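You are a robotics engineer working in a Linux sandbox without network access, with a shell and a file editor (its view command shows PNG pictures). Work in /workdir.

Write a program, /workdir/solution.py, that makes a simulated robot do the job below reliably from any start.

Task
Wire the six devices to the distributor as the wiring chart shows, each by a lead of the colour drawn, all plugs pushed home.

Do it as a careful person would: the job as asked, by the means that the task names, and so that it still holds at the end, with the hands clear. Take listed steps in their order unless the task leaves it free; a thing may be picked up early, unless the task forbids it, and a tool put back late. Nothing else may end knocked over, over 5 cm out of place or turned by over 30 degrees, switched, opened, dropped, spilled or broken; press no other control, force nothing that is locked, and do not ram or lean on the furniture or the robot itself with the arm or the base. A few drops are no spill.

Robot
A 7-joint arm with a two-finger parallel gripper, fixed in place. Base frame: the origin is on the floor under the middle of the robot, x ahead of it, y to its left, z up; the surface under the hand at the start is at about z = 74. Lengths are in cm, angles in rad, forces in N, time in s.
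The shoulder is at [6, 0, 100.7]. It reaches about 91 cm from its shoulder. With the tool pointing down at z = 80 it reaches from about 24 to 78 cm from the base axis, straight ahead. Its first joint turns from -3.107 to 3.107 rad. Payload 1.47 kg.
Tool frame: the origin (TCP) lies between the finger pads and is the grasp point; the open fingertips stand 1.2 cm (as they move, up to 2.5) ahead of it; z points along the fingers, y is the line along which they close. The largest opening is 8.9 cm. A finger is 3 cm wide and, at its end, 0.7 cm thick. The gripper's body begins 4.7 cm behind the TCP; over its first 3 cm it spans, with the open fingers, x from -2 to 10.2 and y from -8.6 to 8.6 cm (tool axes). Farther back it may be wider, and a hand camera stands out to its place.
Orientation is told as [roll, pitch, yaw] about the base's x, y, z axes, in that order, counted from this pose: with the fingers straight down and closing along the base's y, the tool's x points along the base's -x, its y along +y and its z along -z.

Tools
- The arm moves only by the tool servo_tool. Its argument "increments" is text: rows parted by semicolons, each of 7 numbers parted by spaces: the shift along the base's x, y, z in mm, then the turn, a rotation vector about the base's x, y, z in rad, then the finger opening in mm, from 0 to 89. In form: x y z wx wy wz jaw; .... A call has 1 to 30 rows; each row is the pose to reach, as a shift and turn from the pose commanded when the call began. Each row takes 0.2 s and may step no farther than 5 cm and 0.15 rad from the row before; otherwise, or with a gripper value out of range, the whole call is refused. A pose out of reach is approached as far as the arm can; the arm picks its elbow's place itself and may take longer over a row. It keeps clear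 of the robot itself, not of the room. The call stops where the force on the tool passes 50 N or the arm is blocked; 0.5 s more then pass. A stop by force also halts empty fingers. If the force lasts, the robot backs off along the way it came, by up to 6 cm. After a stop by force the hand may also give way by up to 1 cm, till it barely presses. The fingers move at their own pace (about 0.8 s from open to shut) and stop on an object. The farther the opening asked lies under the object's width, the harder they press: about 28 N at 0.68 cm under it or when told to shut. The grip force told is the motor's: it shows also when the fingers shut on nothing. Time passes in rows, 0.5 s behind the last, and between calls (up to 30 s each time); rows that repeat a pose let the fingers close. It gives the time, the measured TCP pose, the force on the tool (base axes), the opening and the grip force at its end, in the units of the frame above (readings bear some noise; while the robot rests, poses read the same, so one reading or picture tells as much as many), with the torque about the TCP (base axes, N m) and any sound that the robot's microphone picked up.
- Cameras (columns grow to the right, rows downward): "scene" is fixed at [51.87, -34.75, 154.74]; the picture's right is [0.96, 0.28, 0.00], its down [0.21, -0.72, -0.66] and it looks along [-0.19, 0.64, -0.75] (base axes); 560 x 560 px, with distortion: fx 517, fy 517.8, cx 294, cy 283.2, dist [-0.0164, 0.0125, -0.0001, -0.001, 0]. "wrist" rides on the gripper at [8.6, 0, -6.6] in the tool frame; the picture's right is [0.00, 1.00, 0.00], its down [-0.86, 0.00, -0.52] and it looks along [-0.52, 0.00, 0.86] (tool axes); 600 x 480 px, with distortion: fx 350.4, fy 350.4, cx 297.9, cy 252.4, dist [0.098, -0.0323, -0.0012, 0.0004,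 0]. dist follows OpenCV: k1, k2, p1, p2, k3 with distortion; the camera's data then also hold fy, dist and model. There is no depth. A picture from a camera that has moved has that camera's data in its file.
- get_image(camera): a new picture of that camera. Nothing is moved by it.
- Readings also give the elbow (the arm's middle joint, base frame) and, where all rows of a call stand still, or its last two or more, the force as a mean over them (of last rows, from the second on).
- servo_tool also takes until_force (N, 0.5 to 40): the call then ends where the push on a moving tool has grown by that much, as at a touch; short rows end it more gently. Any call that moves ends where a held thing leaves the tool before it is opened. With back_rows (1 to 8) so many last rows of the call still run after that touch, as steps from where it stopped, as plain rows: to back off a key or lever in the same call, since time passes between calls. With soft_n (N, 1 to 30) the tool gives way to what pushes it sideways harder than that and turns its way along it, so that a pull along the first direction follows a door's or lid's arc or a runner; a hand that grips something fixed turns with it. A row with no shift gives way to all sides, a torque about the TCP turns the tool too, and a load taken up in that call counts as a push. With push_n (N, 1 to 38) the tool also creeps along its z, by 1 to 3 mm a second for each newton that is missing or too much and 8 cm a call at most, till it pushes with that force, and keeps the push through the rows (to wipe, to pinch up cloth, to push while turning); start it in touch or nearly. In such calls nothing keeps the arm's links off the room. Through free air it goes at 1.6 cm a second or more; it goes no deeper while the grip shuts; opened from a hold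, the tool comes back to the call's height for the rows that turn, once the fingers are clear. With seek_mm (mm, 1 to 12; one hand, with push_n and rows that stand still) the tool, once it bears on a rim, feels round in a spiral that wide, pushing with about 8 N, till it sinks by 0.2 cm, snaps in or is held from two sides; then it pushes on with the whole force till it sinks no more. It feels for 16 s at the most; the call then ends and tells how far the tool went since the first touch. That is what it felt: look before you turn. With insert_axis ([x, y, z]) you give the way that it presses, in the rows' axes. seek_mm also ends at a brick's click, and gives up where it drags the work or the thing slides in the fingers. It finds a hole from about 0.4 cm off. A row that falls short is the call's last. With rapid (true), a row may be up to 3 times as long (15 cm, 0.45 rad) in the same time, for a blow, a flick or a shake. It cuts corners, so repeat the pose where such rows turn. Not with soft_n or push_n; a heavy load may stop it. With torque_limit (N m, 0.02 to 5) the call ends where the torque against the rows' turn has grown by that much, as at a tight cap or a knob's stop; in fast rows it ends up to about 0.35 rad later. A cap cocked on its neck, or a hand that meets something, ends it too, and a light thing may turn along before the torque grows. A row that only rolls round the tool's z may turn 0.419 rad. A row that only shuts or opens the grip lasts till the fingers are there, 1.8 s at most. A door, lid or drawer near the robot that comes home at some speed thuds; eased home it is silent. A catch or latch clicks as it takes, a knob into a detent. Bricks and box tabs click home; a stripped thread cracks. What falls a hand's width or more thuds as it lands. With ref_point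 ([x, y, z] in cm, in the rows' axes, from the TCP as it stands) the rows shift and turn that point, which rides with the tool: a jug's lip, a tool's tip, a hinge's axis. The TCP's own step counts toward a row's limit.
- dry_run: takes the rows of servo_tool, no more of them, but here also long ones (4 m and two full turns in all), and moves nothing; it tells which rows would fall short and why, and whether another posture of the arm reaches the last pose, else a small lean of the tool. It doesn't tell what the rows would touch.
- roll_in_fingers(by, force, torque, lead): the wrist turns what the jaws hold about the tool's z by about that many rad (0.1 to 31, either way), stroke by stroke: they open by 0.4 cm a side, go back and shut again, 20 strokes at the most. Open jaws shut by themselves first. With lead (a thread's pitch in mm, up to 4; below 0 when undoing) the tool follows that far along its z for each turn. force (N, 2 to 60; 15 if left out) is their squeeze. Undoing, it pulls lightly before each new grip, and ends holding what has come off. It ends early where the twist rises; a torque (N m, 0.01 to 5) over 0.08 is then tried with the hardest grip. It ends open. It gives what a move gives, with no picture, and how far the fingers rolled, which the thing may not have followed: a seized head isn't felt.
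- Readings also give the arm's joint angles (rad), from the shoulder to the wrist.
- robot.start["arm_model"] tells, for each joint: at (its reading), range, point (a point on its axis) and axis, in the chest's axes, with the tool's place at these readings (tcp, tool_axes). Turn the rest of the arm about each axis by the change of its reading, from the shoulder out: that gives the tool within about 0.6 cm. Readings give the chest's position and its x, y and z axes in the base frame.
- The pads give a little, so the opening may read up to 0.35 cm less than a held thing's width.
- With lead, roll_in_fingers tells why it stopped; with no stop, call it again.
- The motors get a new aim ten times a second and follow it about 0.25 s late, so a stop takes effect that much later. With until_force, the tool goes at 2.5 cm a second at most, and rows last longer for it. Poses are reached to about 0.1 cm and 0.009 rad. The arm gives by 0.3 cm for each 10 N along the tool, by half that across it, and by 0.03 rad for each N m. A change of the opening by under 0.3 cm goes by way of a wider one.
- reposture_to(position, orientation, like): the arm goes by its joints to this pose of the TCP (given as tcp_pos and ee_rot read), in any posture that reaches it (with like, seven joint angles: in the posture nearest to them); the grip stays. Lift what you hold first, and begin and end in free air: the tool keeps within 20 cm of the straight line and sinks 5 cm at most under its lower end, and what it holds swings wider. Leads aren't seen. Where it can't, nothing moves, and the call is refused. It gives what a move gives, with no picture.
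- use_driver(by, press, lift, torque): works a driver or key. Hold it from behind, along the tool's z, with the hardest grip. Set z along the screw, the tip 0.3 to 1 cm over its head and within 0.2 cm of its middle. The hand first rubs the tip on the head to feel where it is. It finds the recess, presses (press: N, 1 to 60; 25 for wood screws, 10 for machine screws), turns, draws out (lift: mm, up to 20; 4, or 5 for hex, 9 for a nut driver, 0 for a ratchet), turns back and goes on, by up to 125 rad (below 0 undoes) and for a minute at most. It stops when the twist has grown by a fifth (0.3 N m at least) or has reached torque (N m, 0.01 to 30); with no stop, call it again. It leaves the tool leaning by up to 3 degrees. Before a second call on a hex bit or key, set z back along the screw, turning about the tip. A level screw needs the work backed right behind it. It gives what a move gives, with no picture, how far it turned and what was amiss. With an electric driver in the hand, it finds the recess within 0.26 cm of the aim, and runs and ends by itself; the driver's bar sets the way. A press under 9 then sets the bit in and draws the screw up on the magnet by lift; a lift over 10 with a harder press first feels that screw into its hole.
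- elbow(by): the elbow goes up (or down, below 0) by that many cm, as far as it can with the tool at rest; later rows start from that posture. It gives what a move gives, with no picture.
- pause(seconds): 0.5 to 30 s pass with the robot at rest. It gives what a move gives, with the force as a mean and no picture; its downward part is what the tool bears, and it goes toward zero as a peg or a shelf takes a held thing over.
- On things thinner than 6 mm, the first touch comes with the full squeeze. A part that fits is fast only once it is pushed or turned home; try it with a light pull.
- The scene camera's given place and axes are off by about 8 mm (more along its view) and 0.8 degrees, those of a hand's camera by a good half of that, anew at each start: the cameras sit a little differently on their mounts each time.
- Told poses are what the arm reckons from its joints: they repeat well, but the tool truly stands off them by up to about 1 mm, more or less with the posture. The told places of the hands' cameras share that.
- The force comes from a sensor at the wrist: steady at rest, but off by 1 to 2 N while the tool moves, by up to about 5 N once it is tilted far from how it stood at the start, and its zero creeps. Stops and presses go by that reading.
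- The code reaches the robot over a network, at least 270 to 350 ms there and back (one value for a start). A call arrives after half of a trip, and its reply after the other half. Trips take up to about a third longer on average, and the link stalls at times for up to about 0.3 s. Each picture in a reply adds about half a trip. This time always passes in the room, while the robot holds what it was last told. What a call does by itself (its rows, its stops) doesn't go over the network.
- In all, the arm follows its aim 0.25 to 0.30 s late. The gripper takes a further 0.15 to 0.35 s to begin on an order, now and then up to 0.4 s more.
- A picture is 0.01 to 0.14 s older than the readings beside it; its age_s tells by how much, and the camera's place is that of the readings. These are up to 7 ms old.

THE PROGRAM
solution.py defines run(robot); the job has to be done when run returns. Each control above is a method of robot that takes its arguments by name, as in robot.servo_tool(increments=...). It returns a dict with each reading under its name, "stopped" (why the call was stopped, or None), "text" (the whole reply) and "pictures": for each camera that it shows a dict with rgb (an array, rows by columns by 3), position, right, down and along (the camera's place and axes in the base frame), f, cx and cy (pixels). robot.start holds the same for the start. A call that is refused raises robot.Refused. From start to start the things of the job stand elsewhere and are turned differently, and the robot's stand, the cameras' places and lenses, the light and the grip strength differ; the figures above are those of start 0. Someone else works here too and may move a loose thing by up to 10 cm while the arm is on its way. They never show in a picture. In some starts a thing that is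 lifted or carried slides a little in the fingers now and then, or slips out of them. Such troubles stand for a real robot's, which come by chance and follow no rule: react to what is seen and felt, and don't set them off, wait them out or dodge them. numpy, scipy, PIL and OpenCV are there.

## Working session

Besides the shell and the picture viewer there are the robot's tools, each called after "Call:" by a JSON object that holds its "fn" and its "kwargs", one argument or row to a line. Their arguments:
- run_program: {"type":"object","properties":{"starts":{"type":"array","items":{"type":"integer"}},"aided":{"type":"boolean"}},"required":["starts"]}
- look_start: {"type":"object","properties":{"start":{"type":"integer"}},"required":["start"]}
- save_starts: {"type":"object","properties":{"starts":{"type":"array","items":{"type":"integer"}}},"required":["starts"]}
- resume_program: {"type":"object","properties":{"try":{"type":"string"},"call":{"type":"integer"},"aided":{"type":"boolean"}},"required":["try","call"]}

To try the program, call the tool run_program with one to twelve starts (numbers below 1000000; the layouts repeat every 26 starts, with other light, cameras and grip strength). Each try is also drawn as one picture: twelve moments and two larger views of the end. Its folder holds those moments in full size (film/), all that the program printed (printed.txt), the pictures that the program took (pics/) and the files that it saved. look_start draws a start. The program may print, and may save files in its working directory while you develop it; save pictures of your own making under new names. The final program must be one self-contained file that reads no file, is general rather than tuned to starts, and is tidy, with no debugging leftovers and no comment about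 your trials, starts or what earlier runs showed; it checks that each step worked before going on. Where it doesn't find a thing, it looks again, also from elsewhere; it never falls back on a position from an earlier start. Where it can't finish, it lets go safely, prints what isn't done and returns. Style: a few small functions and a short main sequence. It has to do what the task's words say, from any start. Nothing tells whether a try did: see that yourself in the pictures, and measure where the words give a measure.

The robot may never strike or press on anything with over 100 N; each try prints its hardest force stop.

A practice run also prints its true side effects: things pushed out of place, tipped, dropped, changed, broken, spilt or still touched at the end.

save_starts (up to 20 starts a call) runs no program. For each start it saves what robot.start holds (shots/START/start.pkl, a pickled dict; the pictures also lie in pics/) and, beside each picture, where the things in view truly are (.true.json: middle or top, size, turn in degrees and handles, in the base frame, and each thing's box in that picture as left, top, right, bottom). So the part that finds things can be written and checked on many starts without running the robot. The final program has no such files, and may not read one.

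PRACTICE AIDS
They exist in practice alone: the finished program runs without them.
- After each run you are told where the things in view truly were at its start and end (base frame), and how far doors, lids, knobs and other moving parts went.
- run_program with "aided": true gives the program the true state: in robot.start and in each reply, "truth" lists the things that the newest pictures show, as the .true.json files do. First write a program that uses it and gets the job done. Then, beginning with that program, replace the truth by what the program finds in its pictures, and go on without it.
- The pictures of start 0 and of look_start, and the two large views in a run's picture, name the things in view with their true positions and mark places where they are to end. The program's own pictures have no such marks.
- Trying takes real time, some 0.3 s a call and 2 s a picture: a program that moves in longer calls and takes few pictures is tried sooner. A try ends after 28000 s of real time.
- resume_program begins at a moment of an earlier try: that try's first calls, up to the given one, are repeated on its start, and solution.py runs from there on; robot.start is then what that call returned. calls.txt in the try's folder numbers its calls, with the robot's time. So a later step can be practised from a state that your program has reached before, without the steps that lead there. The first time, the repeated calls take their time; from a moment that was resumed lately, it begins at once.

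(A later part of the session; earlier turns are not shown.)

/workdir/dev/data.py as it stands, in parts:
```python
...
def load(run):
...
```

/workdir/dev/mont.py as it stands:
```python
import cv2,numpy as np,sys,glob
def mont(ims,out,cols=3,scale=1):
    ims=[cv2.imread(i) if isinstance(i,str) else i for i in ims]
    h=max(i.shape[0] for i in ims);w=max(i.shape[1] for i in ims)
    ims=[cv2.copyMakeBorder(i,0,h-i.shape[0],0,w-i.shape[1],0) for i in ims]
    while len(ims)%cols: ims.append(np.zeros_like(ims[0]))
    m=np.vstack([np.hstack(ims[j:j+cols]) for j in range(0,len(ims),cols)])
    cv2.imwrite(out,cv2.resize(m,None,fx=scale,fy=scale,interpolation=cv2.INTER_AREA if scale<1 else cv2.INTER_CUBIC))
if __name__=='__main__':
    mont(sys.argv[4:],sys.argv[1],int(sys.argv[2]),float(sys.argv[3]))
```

```bash
cd /workdir && cut -c1-170 runs/011_start21/log.txt | grep -v "^ *[0-9]* *\(tow\|over\|close\)" | head -150; ls runs/011_start21 | head -50 | tr '\n' ' '
```

```text
  42 survey  #0 doubt [ 5. 14.  6.  6.  9.  9.] minfit 0.68
  46    bench [-25 -10   0] -0.06 f[0.1 0.3 0.5]
  47    frame [58.07  3.96 74.03 -0.  ] [-0.12 -0.21  0.05  0.   -0.   -0.  ]
  62 survey  #1 doubt [ 6. 15.  6.  5.  9.  9.] minfit 0.68
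  62 plan black [-14.54 -16.5    0.6 ] h0.59 r0.02 -> 8 diff 0.0 blockers []
  72    down [ 0.01 -0.01 -0.02] f[ 0.2 -0.2  0.3]
  73    shut gap 1.49 [ 0.02 -0.02 -0.  ] f[ 0.1 -0.4  0.3]
  77    held shift 0.25 fit 0.11 0.11
  80    push [0.03 0.01 0.01] f[-14.3    0.39   6.3 ] free[-0.1 -0.2 -0.2] ['snap']
  82    relaxed [ 0.02  0.01 -0.01] f[-1.9  0.7 -1.4] ['snap']
  99 survey  #2 doubt [ 5. 15.  6.  5. 11.  9.] minfit 0.67
  99 plan black [ -5.29 -24.48   0.6 ] h-0.03 r0.01 -> 10 diff 0.0 blockers []
 109    down [-0.05 -0.07 -0.01] f[ 0.2 -0.2 -0.1]
 110    shut gap 1.49 [-0.04 -0.07 -0.  ] f[ 0.4 -0.2  0. ]
 114    held shift 0.10 fit 0.16 0.16
 117    push [ 0.04 -0.   -0.06] f[-12.5    2.69   3.5 ] free[ 0.2 -0.2 -0.3] ['snap']
 119    relaxed [ 0.03  0.01 -0.08] f[-2.4  0.3 -1. ] ['snap']
 136 survey  #3 doubt [ 6. 14.  6.  5. 12.  9.] minfit 0.69
 136 plan yellow [-13.    24.39   0.7 ] h0.56 r-0.00 -> 0 diff 0.0 blockers [6]
 136 TOW green [-10.83  35.33   0.74] at [-15.53  36.59   0.4 ] by [-2.12  2.12  0.  ] cost 0.2 tilt 0.05
 141    down [-0.12  0.01  0.28] f[-0.   0.1  0.2]
 142    shut gap 0.36 [-0.12 -0.    0.28] f[ 0.2 -0.1  0.1]
 163 survey  #4 doubt [ 6. 15.  6.  5. 12.  9.] minfit 0.69
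 163 plan yellow [-13.02  24.4    0.66] h0.56 r-0.00 -> 0 diff 0.0 blockers []
 173    down [ 0.03 -0.    0.04] f[ 0.2 -0.1 -0.3]
 174    shut gap 1.49 [ 0.03 -0.03 -0.06] f[0.2 0.1 0. ]
 178    held shift 0.25 fit 0.22 0.22
 181    push [0.06 0.04 0.02] f[-16.3   -5.61   6.2 ] free[ 0.5  0.1 -0.5] ['snap']
 184    relaxed [0.04 0.01 0.  ] f[ 1.1  2.8 -3. ] ['snap']
 202 survey  #5 doubt [ 6.  5.  6.  6. 13. 10.] minfit 0.67
 202 plan yellow [-7.31 14.39  0.73] h-0.33 r-0.02 -> 4 diff 0.6 blockers []
 212    down [0.09 0.05 0.21] f[-0.1  0.6  3.6]
 213    shut gap 1.49 [ 0.15 -0.01  0.17] f[ 1.  -0.2  3.3]
 215 HEARD thud
 215 STOPPED stopped in row 5: the held thing left the tool; the commanded pose is now the measured one
 215    MISSED the plug was lost on the way
 232 survey  #6 doubt [ 6.  6.  6.  5. 12. 12.] minfit 0.67
 232 plan yellow [-3.67 10.84  0.67] h-0.67 r-0.00 -> 4 diff 0.8 blockers []
 232 TOW yellow [-3.67 10.84  0.67] at [-10.97  16.37   0.68] by [-14.85  14.85   0.  ] cost 4.2 tilt 0.20
 237    down [0.07 0.02 0.26] f[ 0.  -0.4  0.7]
 238    shut gap 0.36 [ 0.02 -0.05  0.28] f[-0.1 -0.5  0.2]
 259 survey  #7 doubt [ 7.  6.  5.  7. 13. 12.] minfit 0.00
 259 plan yellow [-18.7   24.74   0.76] h-0.66 r-0.07 -> 4 diff 1.3 blockers [2]
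 259 TOW black [-17.01  20.6    0.67] at [-29.3   35.39   1.51] by [-2.9   0.78  0.  ] cost 2.6 tilt 0.05
 263    down [-0.03 -0.08 -0.11] f[ 0.4 -0.3  0.2]
 264    shut gap 0.00 [-0.02 -0.08 -0.1 ] f[ 0.3 -0.5  0. ]
 264    MISSED the fingers did not get a clean hold
 281 survey  #8 doubt [ 7.  6.  5.  7. 12. 12.] minfit 0.00
 281 plan yellow [-18.69  24.74   0.74] h-0.66 r-0.07 -> 4 diff 1.3 blockers [2]
 281 TOW black [-17.01  20.59   0.65] at [-31.57  35.11   0.87] by [5. 0. 0.] cost 3.2 tilt 0.05
 285    down [-0.04 -0.04 -0.06] f[ 0.5 -0.3  0.2]
 286    shut gap 0.41 [-0.05 -0.06 -0.07] f[ 0.6 -0.1  0.2]
 306 survey  #9 doubt [ 6.  6.  5.  7. 13. 10.] minfit 0.64
 306 plan yellow [-16.06  23.47   0.74] h-0.98 r-0.08 -> 4 diff 0.9 blockers [2]
 306 TOW black [-16.88  18.54   0.65] at [-27.3   35.17   0.34] by [-2.12 -2.12  0.  ] cost 3.2 tilt 0.05
 311    down [ 0.03 -0.01  0.35] f[ 0.1 -0.2  0.1]
 312    shut gap 0.36 [ 0.03 -0.01  0.35] f[ 0.6 -0.3  0.2]
 332 survey  #10 doubt [ 8.  5.  5.  7. 12. 10.] minfit 0.60
 332 plan yellow [-16.09  23.38   0.76] h-0.86 r-0.07 -> 4 diff 1.0 blockers []
 332 TOW yellow [-16.09  23.38   0.76] at [-19.11  27.2    1.08] by [1.29 4.83 0.  ] cost 1.9 tilt 0.05
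 336    down [-0.02  0.02  0.03] f[-0.   0.1  0.2]
 337    shut gap 0.41 [-0.02  0.02  0.04] f[0.5 0.  0. ]
 358 survey  #11 doubt [ 6.  5. 12.  5. 13. 10.] minfit 0.63
 358 plan yellow [-14.6   28.12   0.76] h-0.83 r-0.08 -> 4 diff 1.4 blockers []
 358 TOW yellow [-14.6   28.12   0.76] at [-17.85  31.76   1.02] by [-5.  0.  0.] cost 2.0 tilt 0.05
 362    down [0.02 0.03 0.  ] f[-0.5 -0.3  0.5]
 363    shut gap 0.43 [0.03 0.04 0.02] f[-0.1 -0.   0.6]
 383 survey  #12 doubt [ 7.  5.  7.  6. 12.  7.] minfit 0.66
 383 plan yellow [-19.81  27.37   0.68] h-0.95 r-0.06 -> 4 diff 0.0 blockers []
 393    down [ 0.04 -0.03 -0.05] f[0.3 0.  0.5]
 394    shut gap 1.49 [ 0.04 -0.02 -0.03] f[ 0.4 -0.2  0.4]
 398    held shift 0.30 fit 0.21 0.21
 401    push [0.07 0.02 0.04] f[-16.2   -0.51   7.1 ] free[ 0.2  0.  -0.4] ['snap']
 404    relaxed [0.05 0.02 0.02] f[ 0.1  0.9 -2.1] ['snap']
 421 survey  #13 doubt [ 6.  5.  5.  6. 13.  6.] minfit 0.71
 421 plan green [-6.76 -7.42  0.68] h-0.12 r0.01 -> 11 diff 0.0 blockers [5]
 421 TOW yellow [ -5.07 -33.59   0.79] at [ -8.88 -30.53   0.97] by [-15.59   9.     0.  ] cost 0.7 tilt 0.20
 425    down [ 0.06 -0.04 -0.  ] f[0.2 0.1 0.2]
 426    shut gap 0.41 [ 0.06 -0.04  0.01] f[ 0.1 -0.2  0.4]
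 448 survey  #14 doubt [ 6.  7.  5.  6. 10.  6.] minfit 0.66
 448 plan green [-6.77 -7.42  0.67] h-0.12 r0.00 -> 11 diff 0.0 blockers []
 458    down [-0.01 -0.01  0.03] f[ 0.  -0.1  0.4]
 459    shut gap 1.49 [ 0.   -0.01 -0.07] f[ 0.  -0.1  0.3]
 464    held shift 0.20 fit 0.16 0.16
 467    push [ 0.04 -0.   -0.06] f[-12.6    2.99   3.6 ] free[-0.4 -0.3  0.3] ['snap']
 469    relaxed [ 0.03  0.02 -0.08] f[-3.1 -1.  -0.4] ['snap']
 487 survey  #15 doubt [6. 8. 6. 6. 9. 7.] minfit 0.51
 487 plan green [-14.39  -9.95   0.73] h0.79 r0.01 -> 7 diff 0.1 blockers []
 497    down [-0.04 -0.04 -0.06] f[ 0.2 -0.1 -0.4]
 498    shut gap 1.49 [-0.01 -0.05 -0.02] f[ 0.2 -0.5  0.7]
 502    held shift 0.10 fit 0.14 0.14
 505    push [-0.42  0.01 -0.3 ] f[-0.7 -0.2  0.5] free[ 0.1 -0.2 -0.3] []
 506    SEEK [-0.28 -0.04 -0.03] f[-5.2  4.  -5.3] [] None
 509    relaxed [-0.32  0.03 -0.09] f[-0.8  2.5 -5.6] []
 514    MISSED the plug did not go in
 531 survey  #16 doubt [ 6. 16.  5.  6. 11.  7.] minfit 0.53
 531 plan green [-13.69 -10.17   0.79] h0.76 r-0.05 -> 7 diff 0.1 blockers []
 541    down [ 0.45 -0.32  0.44] f[-0.1  0.1 -0.2]
 541    MISSED something lies in the fingers' way
 557 survey  #17 doubt [ 5. 16.  5.  6. 11.  6.] minfit 0.53
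 557 plan green [-13.61 -10.28   0.73] h0.74 r-0.05 -> 7 diff 0.1 blockers []
 557 TOW green [-13.61 -10.28   0.73] at [-22.01 -21.4    1.46] by [2.12 2.12 0.  ] cost 2.1 tilt 0.05
 561    down [ 0.47 -0.4   0.45] f[-0.1 -0.1 -0.2]
 561    MISSED something lies in the fingers' way
 577 survey  #18 doubt [ 6. 21.  5.  6. 11.  6.] minfit 0.53
 577 plan green [-13.66 -10.22   0.68] h0.73 r-0.03 -> 7 diff 0.1 blockers []
 588    down [ 0.4  -0.32  0.9 ] f[-0.1  0.1  0.1]
 588    MISSED something lies in the fingers' way
 604 survey  #19 doubt [ 6. 16.  5.  6. 10.  6.] minfit 0.51
 604 plan green [-13.67 -10.25   0.77] h0.74 r-0.02 -> 7 diff 0.2 blockers []
 614    down [ 0.   -0.06  0.06] f[-0.5  0.3 -0.2]
 615    shut gap 1.49 [-0.01 -0.07  0.04] f[-0.1  0.3  0.1]
 619    held shift 0.35 fit 0.17 0.16
 622    push [0.04 0.01 0.06] f[-17.1    1.29   7.2 ] free[ 0.  -0.2 -0.6] ['snap']
 624    relaxed [0.03 0.02 0.05] f[-2.7  0.3 -0.8] ['snap']
 642 survey  #20 doubt [ 6.  7.  6.  6. 14.  7.] minfit 0.54
 642 plan green [-12.93  37.31   0.79] h-0.26 r-0.01 -> 6 diff 0.0 blockers []
 652    down [ 0.01 -0.01 -0.03] f[ 0.1  0.1 -0.3]
 653    shut gap 1.49 [ 0.02 -0.   -0.  ] f[-0.1  0.1 -0.2]
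 658    held shift 0.35 fit 0.17 0.15
 661    push [0.02 0.01 0.03] f[-14.6   -0.31   6.5 ] free[ 0.1  0.2 -0.5] ['snap']
 664    relaxed [0.01 0.01 0.01] f[-1.9  1.1 -2.2] ['snap']
 682 survey  #21 doubt [ 6. 21.  6.  6. 14.  7.] minfit 0.55
 682 plan green [-23.29  25.16   0.75] h1.55 r0.00 -> 1 diff 0.4 blockers []
 692    down [0.   0.06 0.01] f[-0.1  0.3 -0.2]
 693    shut gap 1.49 [0.   0.04 0.02] f[-0.   0.3  0. ]
 697    held shift 0.35 fit 0.16 0.15
 700    push [ 0.03 -0.   -0.02] f[-12.7   -4.01   4.5 ] free[ 0.2  0.3 -0.4] ['snap']
 703    relaxed [ 0.02 -0.02 -0.03] f[-1.5  1.4 -2.6] ['snap']
 720 survey  #22 doubt [ 7.  7.  5.  6. 14.  7.] minfit 0.56
 720 plan black [-9.38 16.    0.66] h-0.60 r-0.00 -> 2 diff 0.0 blockers []
 730    down [-0.02 -0.03  0.03] f[-0.   0.2  0. ]
 731    shut gap 1.49 [-0.03 -0.04  0.03] f[-0.   0.3 -0.3]
 735    held shift 0.10 fit 0.14 0.14
 738    push [ 0.06  0.02 -0.06] f[-13.1   -1.91   3.6 ] free[-0.6  0.3 -0.5] ['snap']
 741    relaxed [ 0.04  0.01 -0.06] f[-1.1  1.8 -3.8] ['snap']
 758 survey  #23 doubt [ 7.  8.  6.  6.  7. 14.] minfit 0.55
 758 plan black [-18.27   2.01   0.69] h-1.02 r0.01 -> 3 diff 0.0 blockers []
 768    down [-0.01  0.   -0.06] f[-0.2  0.1 -0.5]
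 769    shut gap 1.49 [-0.01  0.   -0.04] f[-0.2  0.2  0.1]
 773    held shift 0.25 fit 0.10 0.10
 776    push [ 0.02 -0.    0.02] f[-17.4   -3.11   7.3 ] free[-0.4  0.3 -0.8] ['snap']
 778    relaxed [-0.   -0.01  0.  ] f[-1.7  0.8 -2.2] ['snap']
 795 survey  #24 doubt [ 7.  7.  6.  6.  8. 14.] minfit 0.56
 795 plan yellow [-23.12 -32.44   0.74] h-1.29 r0.00 -> 5 diff 2.3 blockers []
 795 TOW yellow [-23.12 -32.44   0.74] at [-21.94 -13.35   0.23] by [-0.78 -2.9   0.  ] cost 3.3 tilt 0.05
 800    down [0.08 0.05 0.85] f[-0.4 -0.4  0.8]
 800    MISSED something lies in the fingers' way
 816 survey  #25 doubt [ 7.  7.  6.  6.  8. 15.] minfit 0.56
 816 plan yellow [-23.1  -32.43   0.76] h-1.29 r-0.00 -> 5 diff 2.2 blockers []
calls.txt film film.png log.pkl log.txt pics printed.txt solution.py top00.jpg top01.jpg top02.jpg top03.jpg top04.jpg top05.jpg top06.jpg top07.jpg top08.jpg top09.jpg top10.jpg top11.jpg top12.jpg top13.jpg top14.jpg top15.jpg top16.jpg top17.jpg top18.jpg top19.jpg top20.jpg top21.jpg top22.jpg top23.jpg top24.jpg top25.jpg top26.jpg 
```

```bash
cd /workdir && python3 dev/mont.py tmp/m21a.jpg 2 0.9 runs/011_start21/top0[1-9].jpg runs/011_start21/top10.jpg && python3 -c "
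import cv2;print(cv2.imread('/workdir/tmp/m21a.jpg').shape)"; cat dev/viz.py; nproc
```

```text
(1800, 1926, 3)
def top_view(views,leads=(),plugs=(),text='',z=0.3,s=0.1):
  places=grid(z*Z,np.arange(2,-38,-s),X,np.arange(55,-52,-s),Y)
  out=np.zeros(places.shape,np.uint8);best=np.full(places.shape[:2],1e9)
  for v in views:
    d=np.abs(places[...,1]-v.position[1])+1e3*~in_open_view(v,places)
    im=v.sample(v.rgb,places);m=d<best;out[m]=im[m];best=np.minimum(best,d)
  out=out[...,::-1].copy()
  px=lambda P:np.c_[(55-P[:,1])/s,(2-P[:,0])/s].round().astype(int)
  for i,l in enumerate(leads):
    for p,q in zip(px(l.cable),l.cable): cv2.circle(out,tuple(p),max(1,int(1+q[2]*.7)),[(0,0,255),(255,80,0)][i%2],1)
  for p in [e for l in leads for e in l.ends]+list(plugs):
    a,b=px(np.array([p.at(-2.75),p.at(2.75)]));cv2.arrowedLine(out,tuple(a),tuple(b),(255,0,255),1)
    cv2.putText(out,'%d'%(p.fit*100),tuple(a+[6,0]),0,.4,(0,0,200),1)
  cv2.putText(out,text,(5,15),0,0.5,(255,0,0),1)
  return out
2
```

View /workdir/tmp/m21a.jpg

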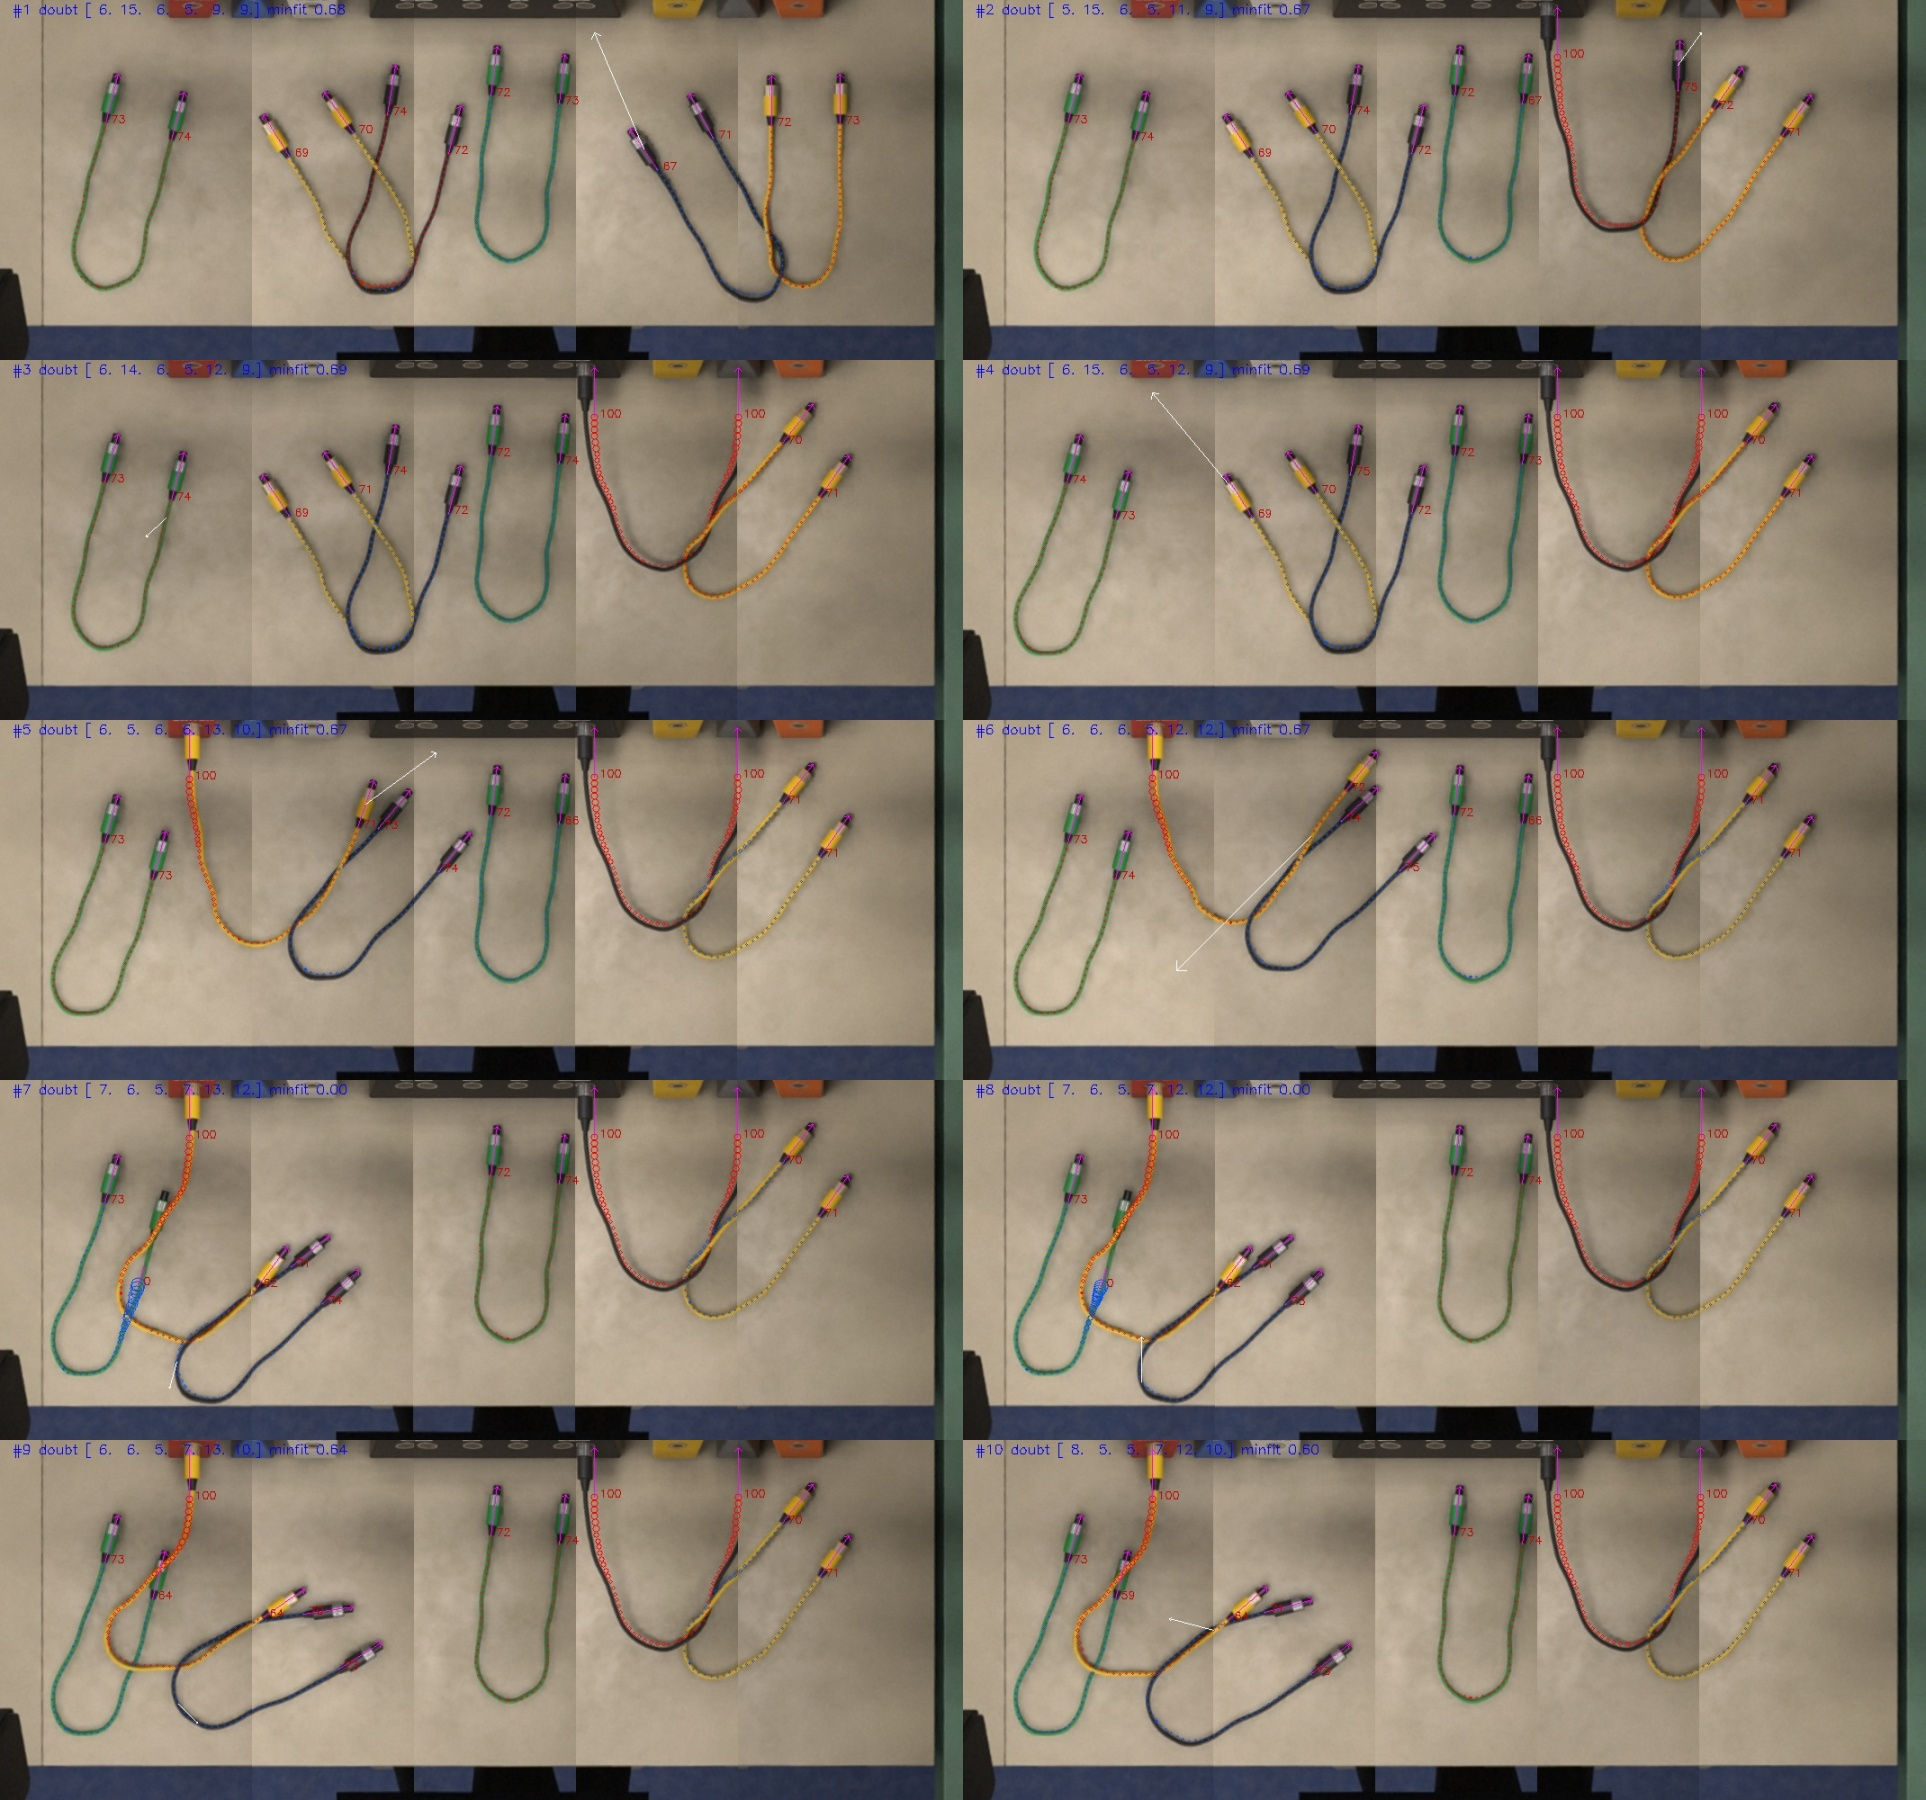

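```bash
cd /workdir && sed -n '498,516p;536,542p' runs/011_start21/calls.txt | cut -c1-260; python3 - <<'E'
exec(open('dev/data.py').read())
L=load('011_start21')
for e in L:
    if e['kind'] in('down','push','SEEK','survey') : print(e['call'],e['kind'],np.array(e['joints']),e['text'][:30])
E
```

```text
498 1055.5 s servo_tool
499 1057.6 s servo_tool
500 1060.1 s servo_tool
501 1061.2 s servo_tool
502 1061.5 s get_image
503 1063.4 s servo_tool
504 1064.5 s servo_tool
505 1069.6 s servo_tool
506 1087.1 s servo_tool
507 1088.2 s servo_tool
508 1089.3 s servo_tool
509 1090.5 s servo_tool
510 1092.2 s servo_tool
511 1093.7 s servo_tool
512 1096.0 s servo_tool
513 1099.5 s servo_tool
514 1103.0 s servo_tool
515 1104.7 s servo_tool
516 1106.8 s servo_tool
536 1146.7 s servo_tool
537 1147.0 s get_image
538 1149.3 s servo_tool
539 1150.6 s servo_tool
540 1154.7 s servo_tool
541 1158.3 s servo_tool
542 1160.4 s servo_tool
42 survey [-0.91 -0.23  1.74  1.88 -0.02  1.02  0.87] 
62 survey [-0.85 -0.32  1.64  1.88  0.1   1.02  0.79] 
72 down [-0.4   0.15  0.06  2.56  0.07  0.41 -1.  ] [ 0.01 -0.01 -0.02] f[ 0.2 -0.
80 push [-0.25  0.32  0.11  2.13 -0.05  0.65 -0.11] [0.03 0.01 0.01] f[-14.3    0.
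99 survey [-0.84 -0.41  1.58  1.88  0.22  1.03  0.7 ] 
109 down [-0.66  0.35  0.23  2.36  0.25  0.17 -0.66] [-0.05 -0.07 -0.01] f[ 0.2 -0.
117 push [-0.63  0.35  0.18  2.18  0.2   0.37 -0.65] [ 0.04 -0.   -0.06] f[-12.5   
136 survey [-0.88 -0.69  1.46  1.86  0.56  1.13  0.48] 
141 down [-1.35 -0.93  2.06  1.89  0.98  0.95  0.52] [-0.12  0.01  0.28] f[-0.   0.
163 survey [ 0.72 -0.78 -1.22  2.08 -0.64  1.13 -0.27] 
173 down [ 1.27  0.43 -0.62  2.25  0.47  0.54 -0.26] [ 0.03 -0.    0.04] f[ 0.2 -0.
181 push [ 1.16  0.81 -0.67  1.51  0.54  0.98  0.35] [0.06 0.04 0.02] f[-16.3   -5.
202 survey [ 0.67 -0.68 -1.21  2.09 -0.54  1.07 -0.35] 
212 down [ 0.77  0.31 -0.34  2.39 -0.43  0.27  1.19] [0.09 0.05 0.21] f[-0.1  0.6  
232 survey [ 0.67 -0.67 -1.21  2.09 -0.53  1.07 -0.35] 
237 down [ 0.8   0.28 -0.28  2.4  -0.26  0.39  1.26] [0.07 0.02 0.26] f[ 0.  -0.4  
259 survey [ 0.76 -0.85 -1.21  2.07 -0.71  1.17 -0.23] 
263 down [ 1.12  0.28 -0.05  2.33 -0.07  0.51  1.21] [-0.03 -0.08 -0.11] f[ 0.4 -0.
281 survey [ 0.78 -0.87 -1.21  2.07 -0.74  1.19 -0.21] 
285 down [ 1.33  0.26 -0.22  2.41  0.06  0.44  0.64] [-0.04 -0.04 -0.06] f[ 0.5 -0.
306 survey [ 0.84 -0.99 -1.19  2.05 -0.85  1.28 -0.13] 
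311 down [ 1.52  0.35 -0.49  2.32  0.29  0.48  0.32] [ 0.03 -0.01  0.35] f[ 0.1 -0.
332 survey [ 0.95 -1.21 -1.13  2.04 -1.03  1.45 -0.03] 
336 down [ 1.5   0.4  -0.7   2.29  0.37  0.59  1.51] [-0.02  0.02  0.03] f[-0.   0.
358 survey [ 0.66 -0.66 -1.21  2.09 -0.52  1.07 -0.36] 
362 down [ 0.85  0.41 -0.02  2.13 -0.07  0.61  1.74] [0.02 0.03 0.  ] f[-0.5 -0.3  
383 survey [ 0.68 -0.7  -1.21  2.09 -0.55  1.08 -0.33] 
393 down [ 0.62  0.31  0.17  2.31 -0.19  0.55  1.9 ] [ 0.04 -0.03 -0.05] f[0.3 0.  
401 push [ 0.18  0.34  0.03  2.1  -0.04  0.66  0.24] [0.07 0.02 0.04] f[-16.2   -0.
421 survey [ 0.41 -0.4  -1.1   2.11 -0.18  0.97 -0.61] 
425 down [ 0.18  0.46 -0.68  2.27  0.68  0.37 -0.35] [ 0.06 -0.04 -0.  ] f[0.2 0.1 
448 survey [ 0.84  0.05  0.09  1.87 -0.3   1.05  1.07] 
458 down [ 0.4   0.25 -0.4   2.53  0.43  0.15 -0.28] [-0.01 -0.01  0.03] f[ 0.  -0.
467 push [ 1.87 -0.6  -2.4   1.96 -0.46  0.57 -0.29] [ 0.04 -0.   -0.06] f[-12.6   
487 survey [-0.85 -0.4   1.6   1.87  0.2   1.03  0.71] 
497 down [-0.37  0.11  0.19  2.61  0.04  0.39 -1.02] [-0.04 -0.04 -0.06] f[ 0.2 -0.
505 push [-0.31  0.32  0.26  2.15 -0.13  0.66  0.04] [-0.42  0.01 -0.3 ] f[-0.7 -0.
506 SEEK [-0.3   0.33  0.25  2.13 -0.11  0.69  0.01] [-0.28 -0.04 -0.03] f[-5.2  4.
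531 survey [-0.85 -0.56  1.51  1.87  0.38  1.06  0.59] 
541 down [-0.54  0.13  0.34  2.58  0.03  0.4  -0.99] [ 0.45 -0.32  0.44] f[-0.1  0.
557 survey [-0.87 -0.7   1.45  1.86  0.55  1.12  0.48] 
561 down [-0.61  0.02  0.05  2.66  0.13  0.47 -1.8 ] [ 0.47 -0.4   0.45] f[-0.1 -0.
577 survey [-0.87 -0.69  1.46  1.85  0.54  1.12  0.49] 
588 down [-0.69  0.12  0.49  2.58 -0.02  0.41 -0.91] [ 0.4  -0.32  0.9 ] f[-0.1  0.
604 survey [-0.9  -0.81  1.42  1.84  0.68  1.2   0.4 ] 
614 down [-0.86  0.16  0.64  2.58 -0.14  0.4  -0.84] [ 0.   -0.06  0.06] f[-0.5  0.
622 push [-0.7   0.39  0.66  2.14 -0.37  0.69  0.21] [0.04 0.01 0.06] f[-17.1    1.
642 survey [ 0.02  0.09  0.95  1.87 -0.38  1.07  1.11] 
652 down [ 0.23  0.72  0.68  1.82 -0.67  0.82  1.53] [ 0.01 -0.01 -0.03] f[ 0.1  0.
661 push [-0.52  0.37  0.57  2.14 -0.32  0.67  0.26] [0.02 0.01 0.03] f[-14.6   -0.
682 survey [-0.89 -0.25  1.71  1.88  0.01  1.01  0.85] 
692 down [-0.02  0.25  0.75  2.51 -0.32  0.44 -0.56] [0.   0.06 0.01] f[-0.1  0.3 -
700 push [ 0.17  0.61  0.46  1.74 -0.38  0.84  0.81] [ 0.03 -0.   -0.02] f[-12.7   
720 survey [ 0.05 -0.24 -0.81  2.11  0.06  0.96 -0.79] 
730 down [ 0.12  0.33  0.37  2.32 -0.74  0.5   1.71] [-0.02 -0.03  0.03] f[-0.   0.
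738 push [ 0.04  0.41  0.44  2.09 -0.57  0.52  0.9 ] [ 0.06  0.02 -0.06] f[-13.1   
758 survey [ 0.02 -0.23 -0.78  2.11  0.07  0.96 -0.79] 
768 down [-0.21  0.02  0.4   2.73 -0.15  0.38  1.35] [-0.01  0.   -0.06] f[-0.2  0.
776 push [-0.06  0.39  0.37  2.05 -0.24  0.69  0.47] [ 0.02 -0.    0.02] f[-17.4   
795 survey [ 0.03 -0.23 -0.78  2.12  0.07  0.96 -0.79] 
800 down [ 0.02 -0.09 -0.34  2.86 -0.08  0.32 -0.1 ] [0.08 0.05 0.85] f[-0.4 -0.4  
816 survey [ 0.17  0.07  0.79  1.87 -0.35  1.06  1.1 ] 
821 down [-0.5   0.04 -0.18  2.7  -0.05  0.36  0.72] [0.01 0.04 0.26] f[-0.   0.6  
842 survey [-0.    0.09  0.97  1.87 -0.38  1.06  1.11] 
847 down [-0.48  0.03  0.35  2.71 -0.14  0.37  1.04] [0.   0.   0.76] f[0.2 0.3 0.7
```

```bash
cd /workdir && python3 dev/mont.py tmp/m21b.jpg 2 0.75 runs/011_start21/top{13,14,15,20,21,22,23,24,25,26}.jpg; tail -12 runs/011_start21/log.txt | cut -c1-150; for s in 27 28 30 31 35 38 48; do echo == $s; grep -E "TOW|MISSED|HEARD|SEEK|STOPPED" runs/011_start$s/log.txt | cut -c1-130; done
```

```text
 816 plan yellow [-23.1  -32.43   0.76] h-1.29 r-0.00 -> 5 diff 2.2 blockers []
 816 TOW yellow [-23.1  -32.43   0.76] at [-24.63 -27.04   0.78] by [1.81 6.76 0.  ] cost 2.2 tilt 0.05
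 821    down [0.01 0.04 0.26] f[-0.   0.6  0.3]
 822    shut gap 0.41 [0.02 0.04 0.28] f[ 0.1  0.6 -0.3]
 823    tow gap 0.41 [-24.72 -26.52   5.17] f[ 0.5  0.  -0.4]
 824    tow gap 0.41 [-22.94 -19.78   5.17] f[ 0.   0.  -0.4]
 825    tow gap 0.41 [-22.89 -19.79   3.  ] f[0.2 0.  0. ]
 842 survey  #26 doubt [ 7.  6.  7.  6.  9. 14.] minfit 0.62
 842 plan yellow [-22.38 -26.86   0.81] h-1.62 r-0.01 -> 5 diff 2.2 blockers []
 842 TOW yellow [-22.38 -26.86   0.81] at [-17.1   -8.78   0.23] by [-1.5  2.6  0. ] cost 2.2 tilt 0.05
 847    down [0.   0.   0.76] f[0.2 0.3 0.7]
 847    MISSED something lies in the fingers' way
== 27
  60 TOW black [-6.96  8.54  0.7 ] at [-24.68   6.64   0.75] by [-2.5   4.33  0.  ] cost 2.6 tilt 0.05
  85 TOW black [-9.43 10.74  0.72] at [-14.32  10.99   0.68] by [-11.59   3.11   0.  ] cost 0.5 tilt 0.05
 111 TOW black [-18.97  16.16   0.73] at [-23.66  14.76   0.77] by [-1.5 -2.6  0. ] cost 0.2 tilt 0.05
 210 TOW black [-17.78  15.96   0.64] at [-22.15  13.79   0.76] by [-2.9  -0.78  0.  ] cost 0.2 tilt 0.05
 310 TOW green [-14.92   7.2    0.79] at [-19.77   7.85   0.83] by [-5.  0.  0.] cost 0.3 tilt 0.05
 411 TOW yellow [ -8.16 -28.02   0.74] at [-13.03 -28.53   0.75] by [-2.33 -8.69  0.  ] cost 0.5 tilt 0.05
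 436 TOW yellow [ -9.09 -20.68   0.77] at [-13.66 -22.35   0.45] by [-10.61 -10.61   0.  ] cost 0.6 tilt 0.05
 624    SEEK [-0.32 -0.13 -0.04] f[-7.99  1.62  1.5 ] [] None
 632    MISSED the plug did not go in
 687 TOW yellow [-20.91 -22.27   0.8 ] at [-22.41 -14.76   0.23] by [-2.12  2.12  0.  ] cost 0.5 tilt 0.05
== 28
 137 TOW yellow [ -5.   -35.47   0.67] at [ -9.79 -36.33   0.24] by [-4.33 -2.5   0.  ] cost 0.3 tilt 0.25
 279 TOW yellow [-18.8  -24.29   0.92] at [-23.27 -15.74   0.4 ] by [-2.9   0.78  0.  ] cost 0.7 tilt 0.05
 342 TOW yellow [-5.27 20.81  0.84] at [-10.13  21.33   0.82] by [-4.66 17.39  0.  ] cost 1.6 tilt 0.20
 428    SEEK [ 0.14 -0.04 -0.24] f[-0.85  0.57 -0.3 ] ['snap'] stopped in row 5: it sank and bears again, or is h
 467    SEEK [ 0.26 -0.04 -0.08] f[ 0.07  1.34 -0.9 ] ['snap'] stopped in row 5: it sank and bears again, or is h
== 30
  62 TOW black [-17.52 -13.79   0.7 ] at [-22.3  -14.83   0.84] by [-4.5  -7.79  0.  ] cost 1.2 tilt 0.05
 233 TOW black [-11.66   2.84   0.63] at [-16.21   4.63   0.64] by [-7.  0.  0.] cost 0.4 tilt 0.05
 259 TOW black [-17.08   0.78   0.68] at [-21.41   3.02   0.46] by [-2.12  2.12  0.  ] cost 0.2 tilt 0.05
 285 TOW black [-16.9    0.09   0.69] at [-21.09   2.62   0.68] by [-2.12  2.12  0.  ] cost 0.2 tilt 0.05
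 387 TOW yellow [-13.72  16.47   0.72] at [-18.58  16.65   0.38] by [ -6.   -10.39   0.  ] cost 1.9 tilt 0.05
 414 TOW yellow [-13.92  23.48   0.69] at [-18.56  21.92   0.71] by [-2.9   0.78  0.  ] cost 0.3 tilt 0.05
 476 TOW yellow [-16.05  21.     0.68] at [-24.37  19.66   0.43] by [-7.  0.  0.] cost 0.7 tilt 0.05
 539 TOW black [-9.35  9.77  0.63] at [-20.14  12.98   0.23] by [-11.59   3.11   0.  ] cost 1.0 tilt 0.05
 642 TOW black [-18.21  12.07   0.67] at [-22.68  14.04   0.66] by [-2.9  -0.78  0.  ] cost 0.2 tilt 0.05
== 31
 130 TOW yellow [-6.48 16.61  0.69] at [-11.07  15.01   0.35] by [-15.59  -9.     0.  ] cost 0.9 tilt 0.15
 158 TOW green [-14.66  29.92   0.65] at [-19.3   28.36   0.68] by [-4.83  1.29  0.  ] cost 0.3 tilt 0.05
 332 TOW yellow [-11.92 -31.44   0.69] at [-16.78 -30.91   0.73] by [-4.33 -2.5   0.  ] cost 0.3 tilt 0.05
 546 TOW yellow [-20.89 -22.71   0.83] at [-21.9  -14.31   0.87] by [-2.12  2.12  0.  ] cost 0.6 tilt 0.05
== 35
  63 TOW green [-17.33  30.53   0.77] at [-21.93  32.19   0.88] by [-2.12  2.12  0.  ] cost 0.2 tilt 0.05
 238 TOW yellow [ -6.6  -27.95   0.69] at [-10.89 -25.59   0.64] by [-12.   0.   0.] cost 0.9 tilt 0.20
 375 TOW yellow [-20.24 -23.5    0.82] at [-22.5  -13.19   0.85] by [-2.33  8.69  0.  ] cost 0.8 tilt 0.05
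 419    SEEK [0.13 0.   0.09] f[-0.85  0.85 -0.1 ] ['snap'] stopped in row 5: it sank and bears again, or is h
 436 TOW green [-12.95   5.25   0.7 ] at [-25.45  17.61   0.87] by [-4.33 -2.5   0.  ] cost 2.0 tilt 0.05
 462 TOW green [-14.05   7.1    0.8 ] at [-24.91  13.62   1.77] by [-4.83 -1.29  0.  ] cost 1.6 tilt 0.05
 467    MISSED the fingers did not get a clean hold
 485 TOW green [-14.07   7.12   0.83] at [-25.69  13.73   1.11] by [-4.83 -1.29  0.  ] cost 1.7 tilt 0.05
 526 TOW green [-16.33  12.39   0.75] at [-24.85   9.06   0.64] by [-6.36  6.36  0.  ] cost 1.4 tilt 0.05
 625 TOW green [-17.06  12.12   0.79] at [-28.1  16.1   2.8] by [-3.54 -3.54  0.  ] cost 1.4 tilt 0.05
 630    MISSED the fingers did not get a clean hold
 647 TOW green [-17.07  12.13   0.79] at [-29.16  16.09   1.2 ] by [-3.54 -3.54  0.  ] cost 1.5 tilt 0.05
 672 TOW green [-20.19  12.31   0.75] at [-30.3   13.84   2.64] by [-2.5  -4.33  0.  ] cost 1.3 tilt 0.05
 677    MISSED the fingers did not get a clean hold
 694 TOW green [-20.17  12.32   0.75] at [-32.07  13.6    0.43] by [-2.9  -0.78  0.  ] cost 1.3 tilt 0.05
 720 TOW green [-22.96  13.74   0.75] at [-37.72   9.35   1.86] by [-0. -5.  0.] cost 2.2 tilt 0.05
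 725    MISSED the fingers did not get a clean hold
 742 TOW green [-22.96  13.72   0.75] at [-32.14  13.68   0.75] by [-0. -5.  0.] cost 1.0 tilt 0.05
 788    SEEK [ 0.2  -0.09  0.3 ] f[-2.4   2.97  0.2 ] ['snap'] stopped in row 5: it sank and bears again, or is h
== 38
  62 TOW green [ -8.94 -10.91   0.63] at [-13.83 -10.74   0.64] by [ -0. -21.   0.] cost 1.2 tilt 0.05
  88 TOW green [-11.32  28.87   0.54] at [-15.68  31.09   0.59] by [ 2.12 -2.12  0.  ] cost 0.3 tilt 0.05
 115 TOW green [-14.73  22.01   0.57] at [-19.15  24.12   0.61] by [-7.  0.  0.] cost 0.5 tilt 0.05
 190    MISSED something lies in the fingers' way
 207 TOW yellow [-18.83  18.42   0.56] at [-21.12  13.32   0.73] by [0. 5. 0.] cost 0.4 tilt 0.05
 269 TOW green [-22.11  19.95   0.74] at [-25.09  23.83   0.75] by [-0.78  2.9   0.  ] cost 0.4 tilt 0.05
 308    MISSED the plug was lost on the way
 309 HEARD thud
 440 TOW black [-18.2    9.04   0.73] at [-18.13   3.45   0.89] by [-3.54 -3.54  0.  ] cost 0.4 tilt 0.05
 613 TOW green [-12.94 -25.91   1.06] at [-13.47 -21.09   1.64] by [-2.6 -1.5  0. ] cost 2.1 tilt 0.05
 715 TOW green [-14.15  24.22   0.58] at [-23.52   9.81   0.23] by [3. 0. 0.] cost 1.5 tilt 0.05
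 741 TOW green [-15.66  25.45   0.55] at [-21.92   7.37   0.87] by [5. 0. 0.] cost 2.1 tilt 0.05
== 48
  61 TOW yellow [-15.62  14.67   0.77] at [-20.29  13.29   0.42] by [ -3.88 -14.49   0.  ] cost 0.9 tilt 0.05
  88 TOW yellow [ -5.31 -29.37   0.76] at [ -9.72 -27.31   0.37] by [-4.83 -1.29  0.  ] cost 1.9 tilt 0.25
 189 TOW yellow [-10.09 -30.58   0.69] at [-14.46 -28.36   0.72] by [-9.  0.  0.] cost 0.5 tilt 0.05
 253 TOW yellow [-20.28  18.34   0.75] at [-23.87  15.04   0.64] by [0. 9. 0.] cost 0.4 tilt 0.05
 280 TOW yellow [-16.07 -11.23   0.86] at [-24.53  -0.97   0.23] by [-7.5  12.99  0.  ] cost 1.9 tilt 0.05
 443    SEEK [ 0.15 -0.02 -0.1 ] f[-3.7  0.8 -0.2] ['snap'] stopped in row 5: it sank and bears again, or is h
 462 TOW yellow [-16.89  15.18   0.75] at [-25.03  17.41   1.07] by [-6.06 -3.5   0.  ] cost 1.2 tilt 0.05
 467    MISSED the fingers did not get a clean hold
 484 TOW yellow [-16.87  15.14   0.81] at [-25.05  17.18   0.53] by [-6.06 -3.5   0.  ] cost 1.1 tilt 0.05
 582 TOW yellow [-20.68 -22.66   0.79] at [-22.23 -13.64   0.97] by [-2.12  2.12  0.  ] cost 0.6 tilt 0.05
 587    MISSED the fingers did not get a clean hold
 605 TOW yellow [-20.68 -22.62   0.78] at [-22.02 -14.3    0.97] by [-2.12  2.12  0.  ] cost 0.6 tilt 0.05
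 610    MISSED the fingers did not get a clean hold
```

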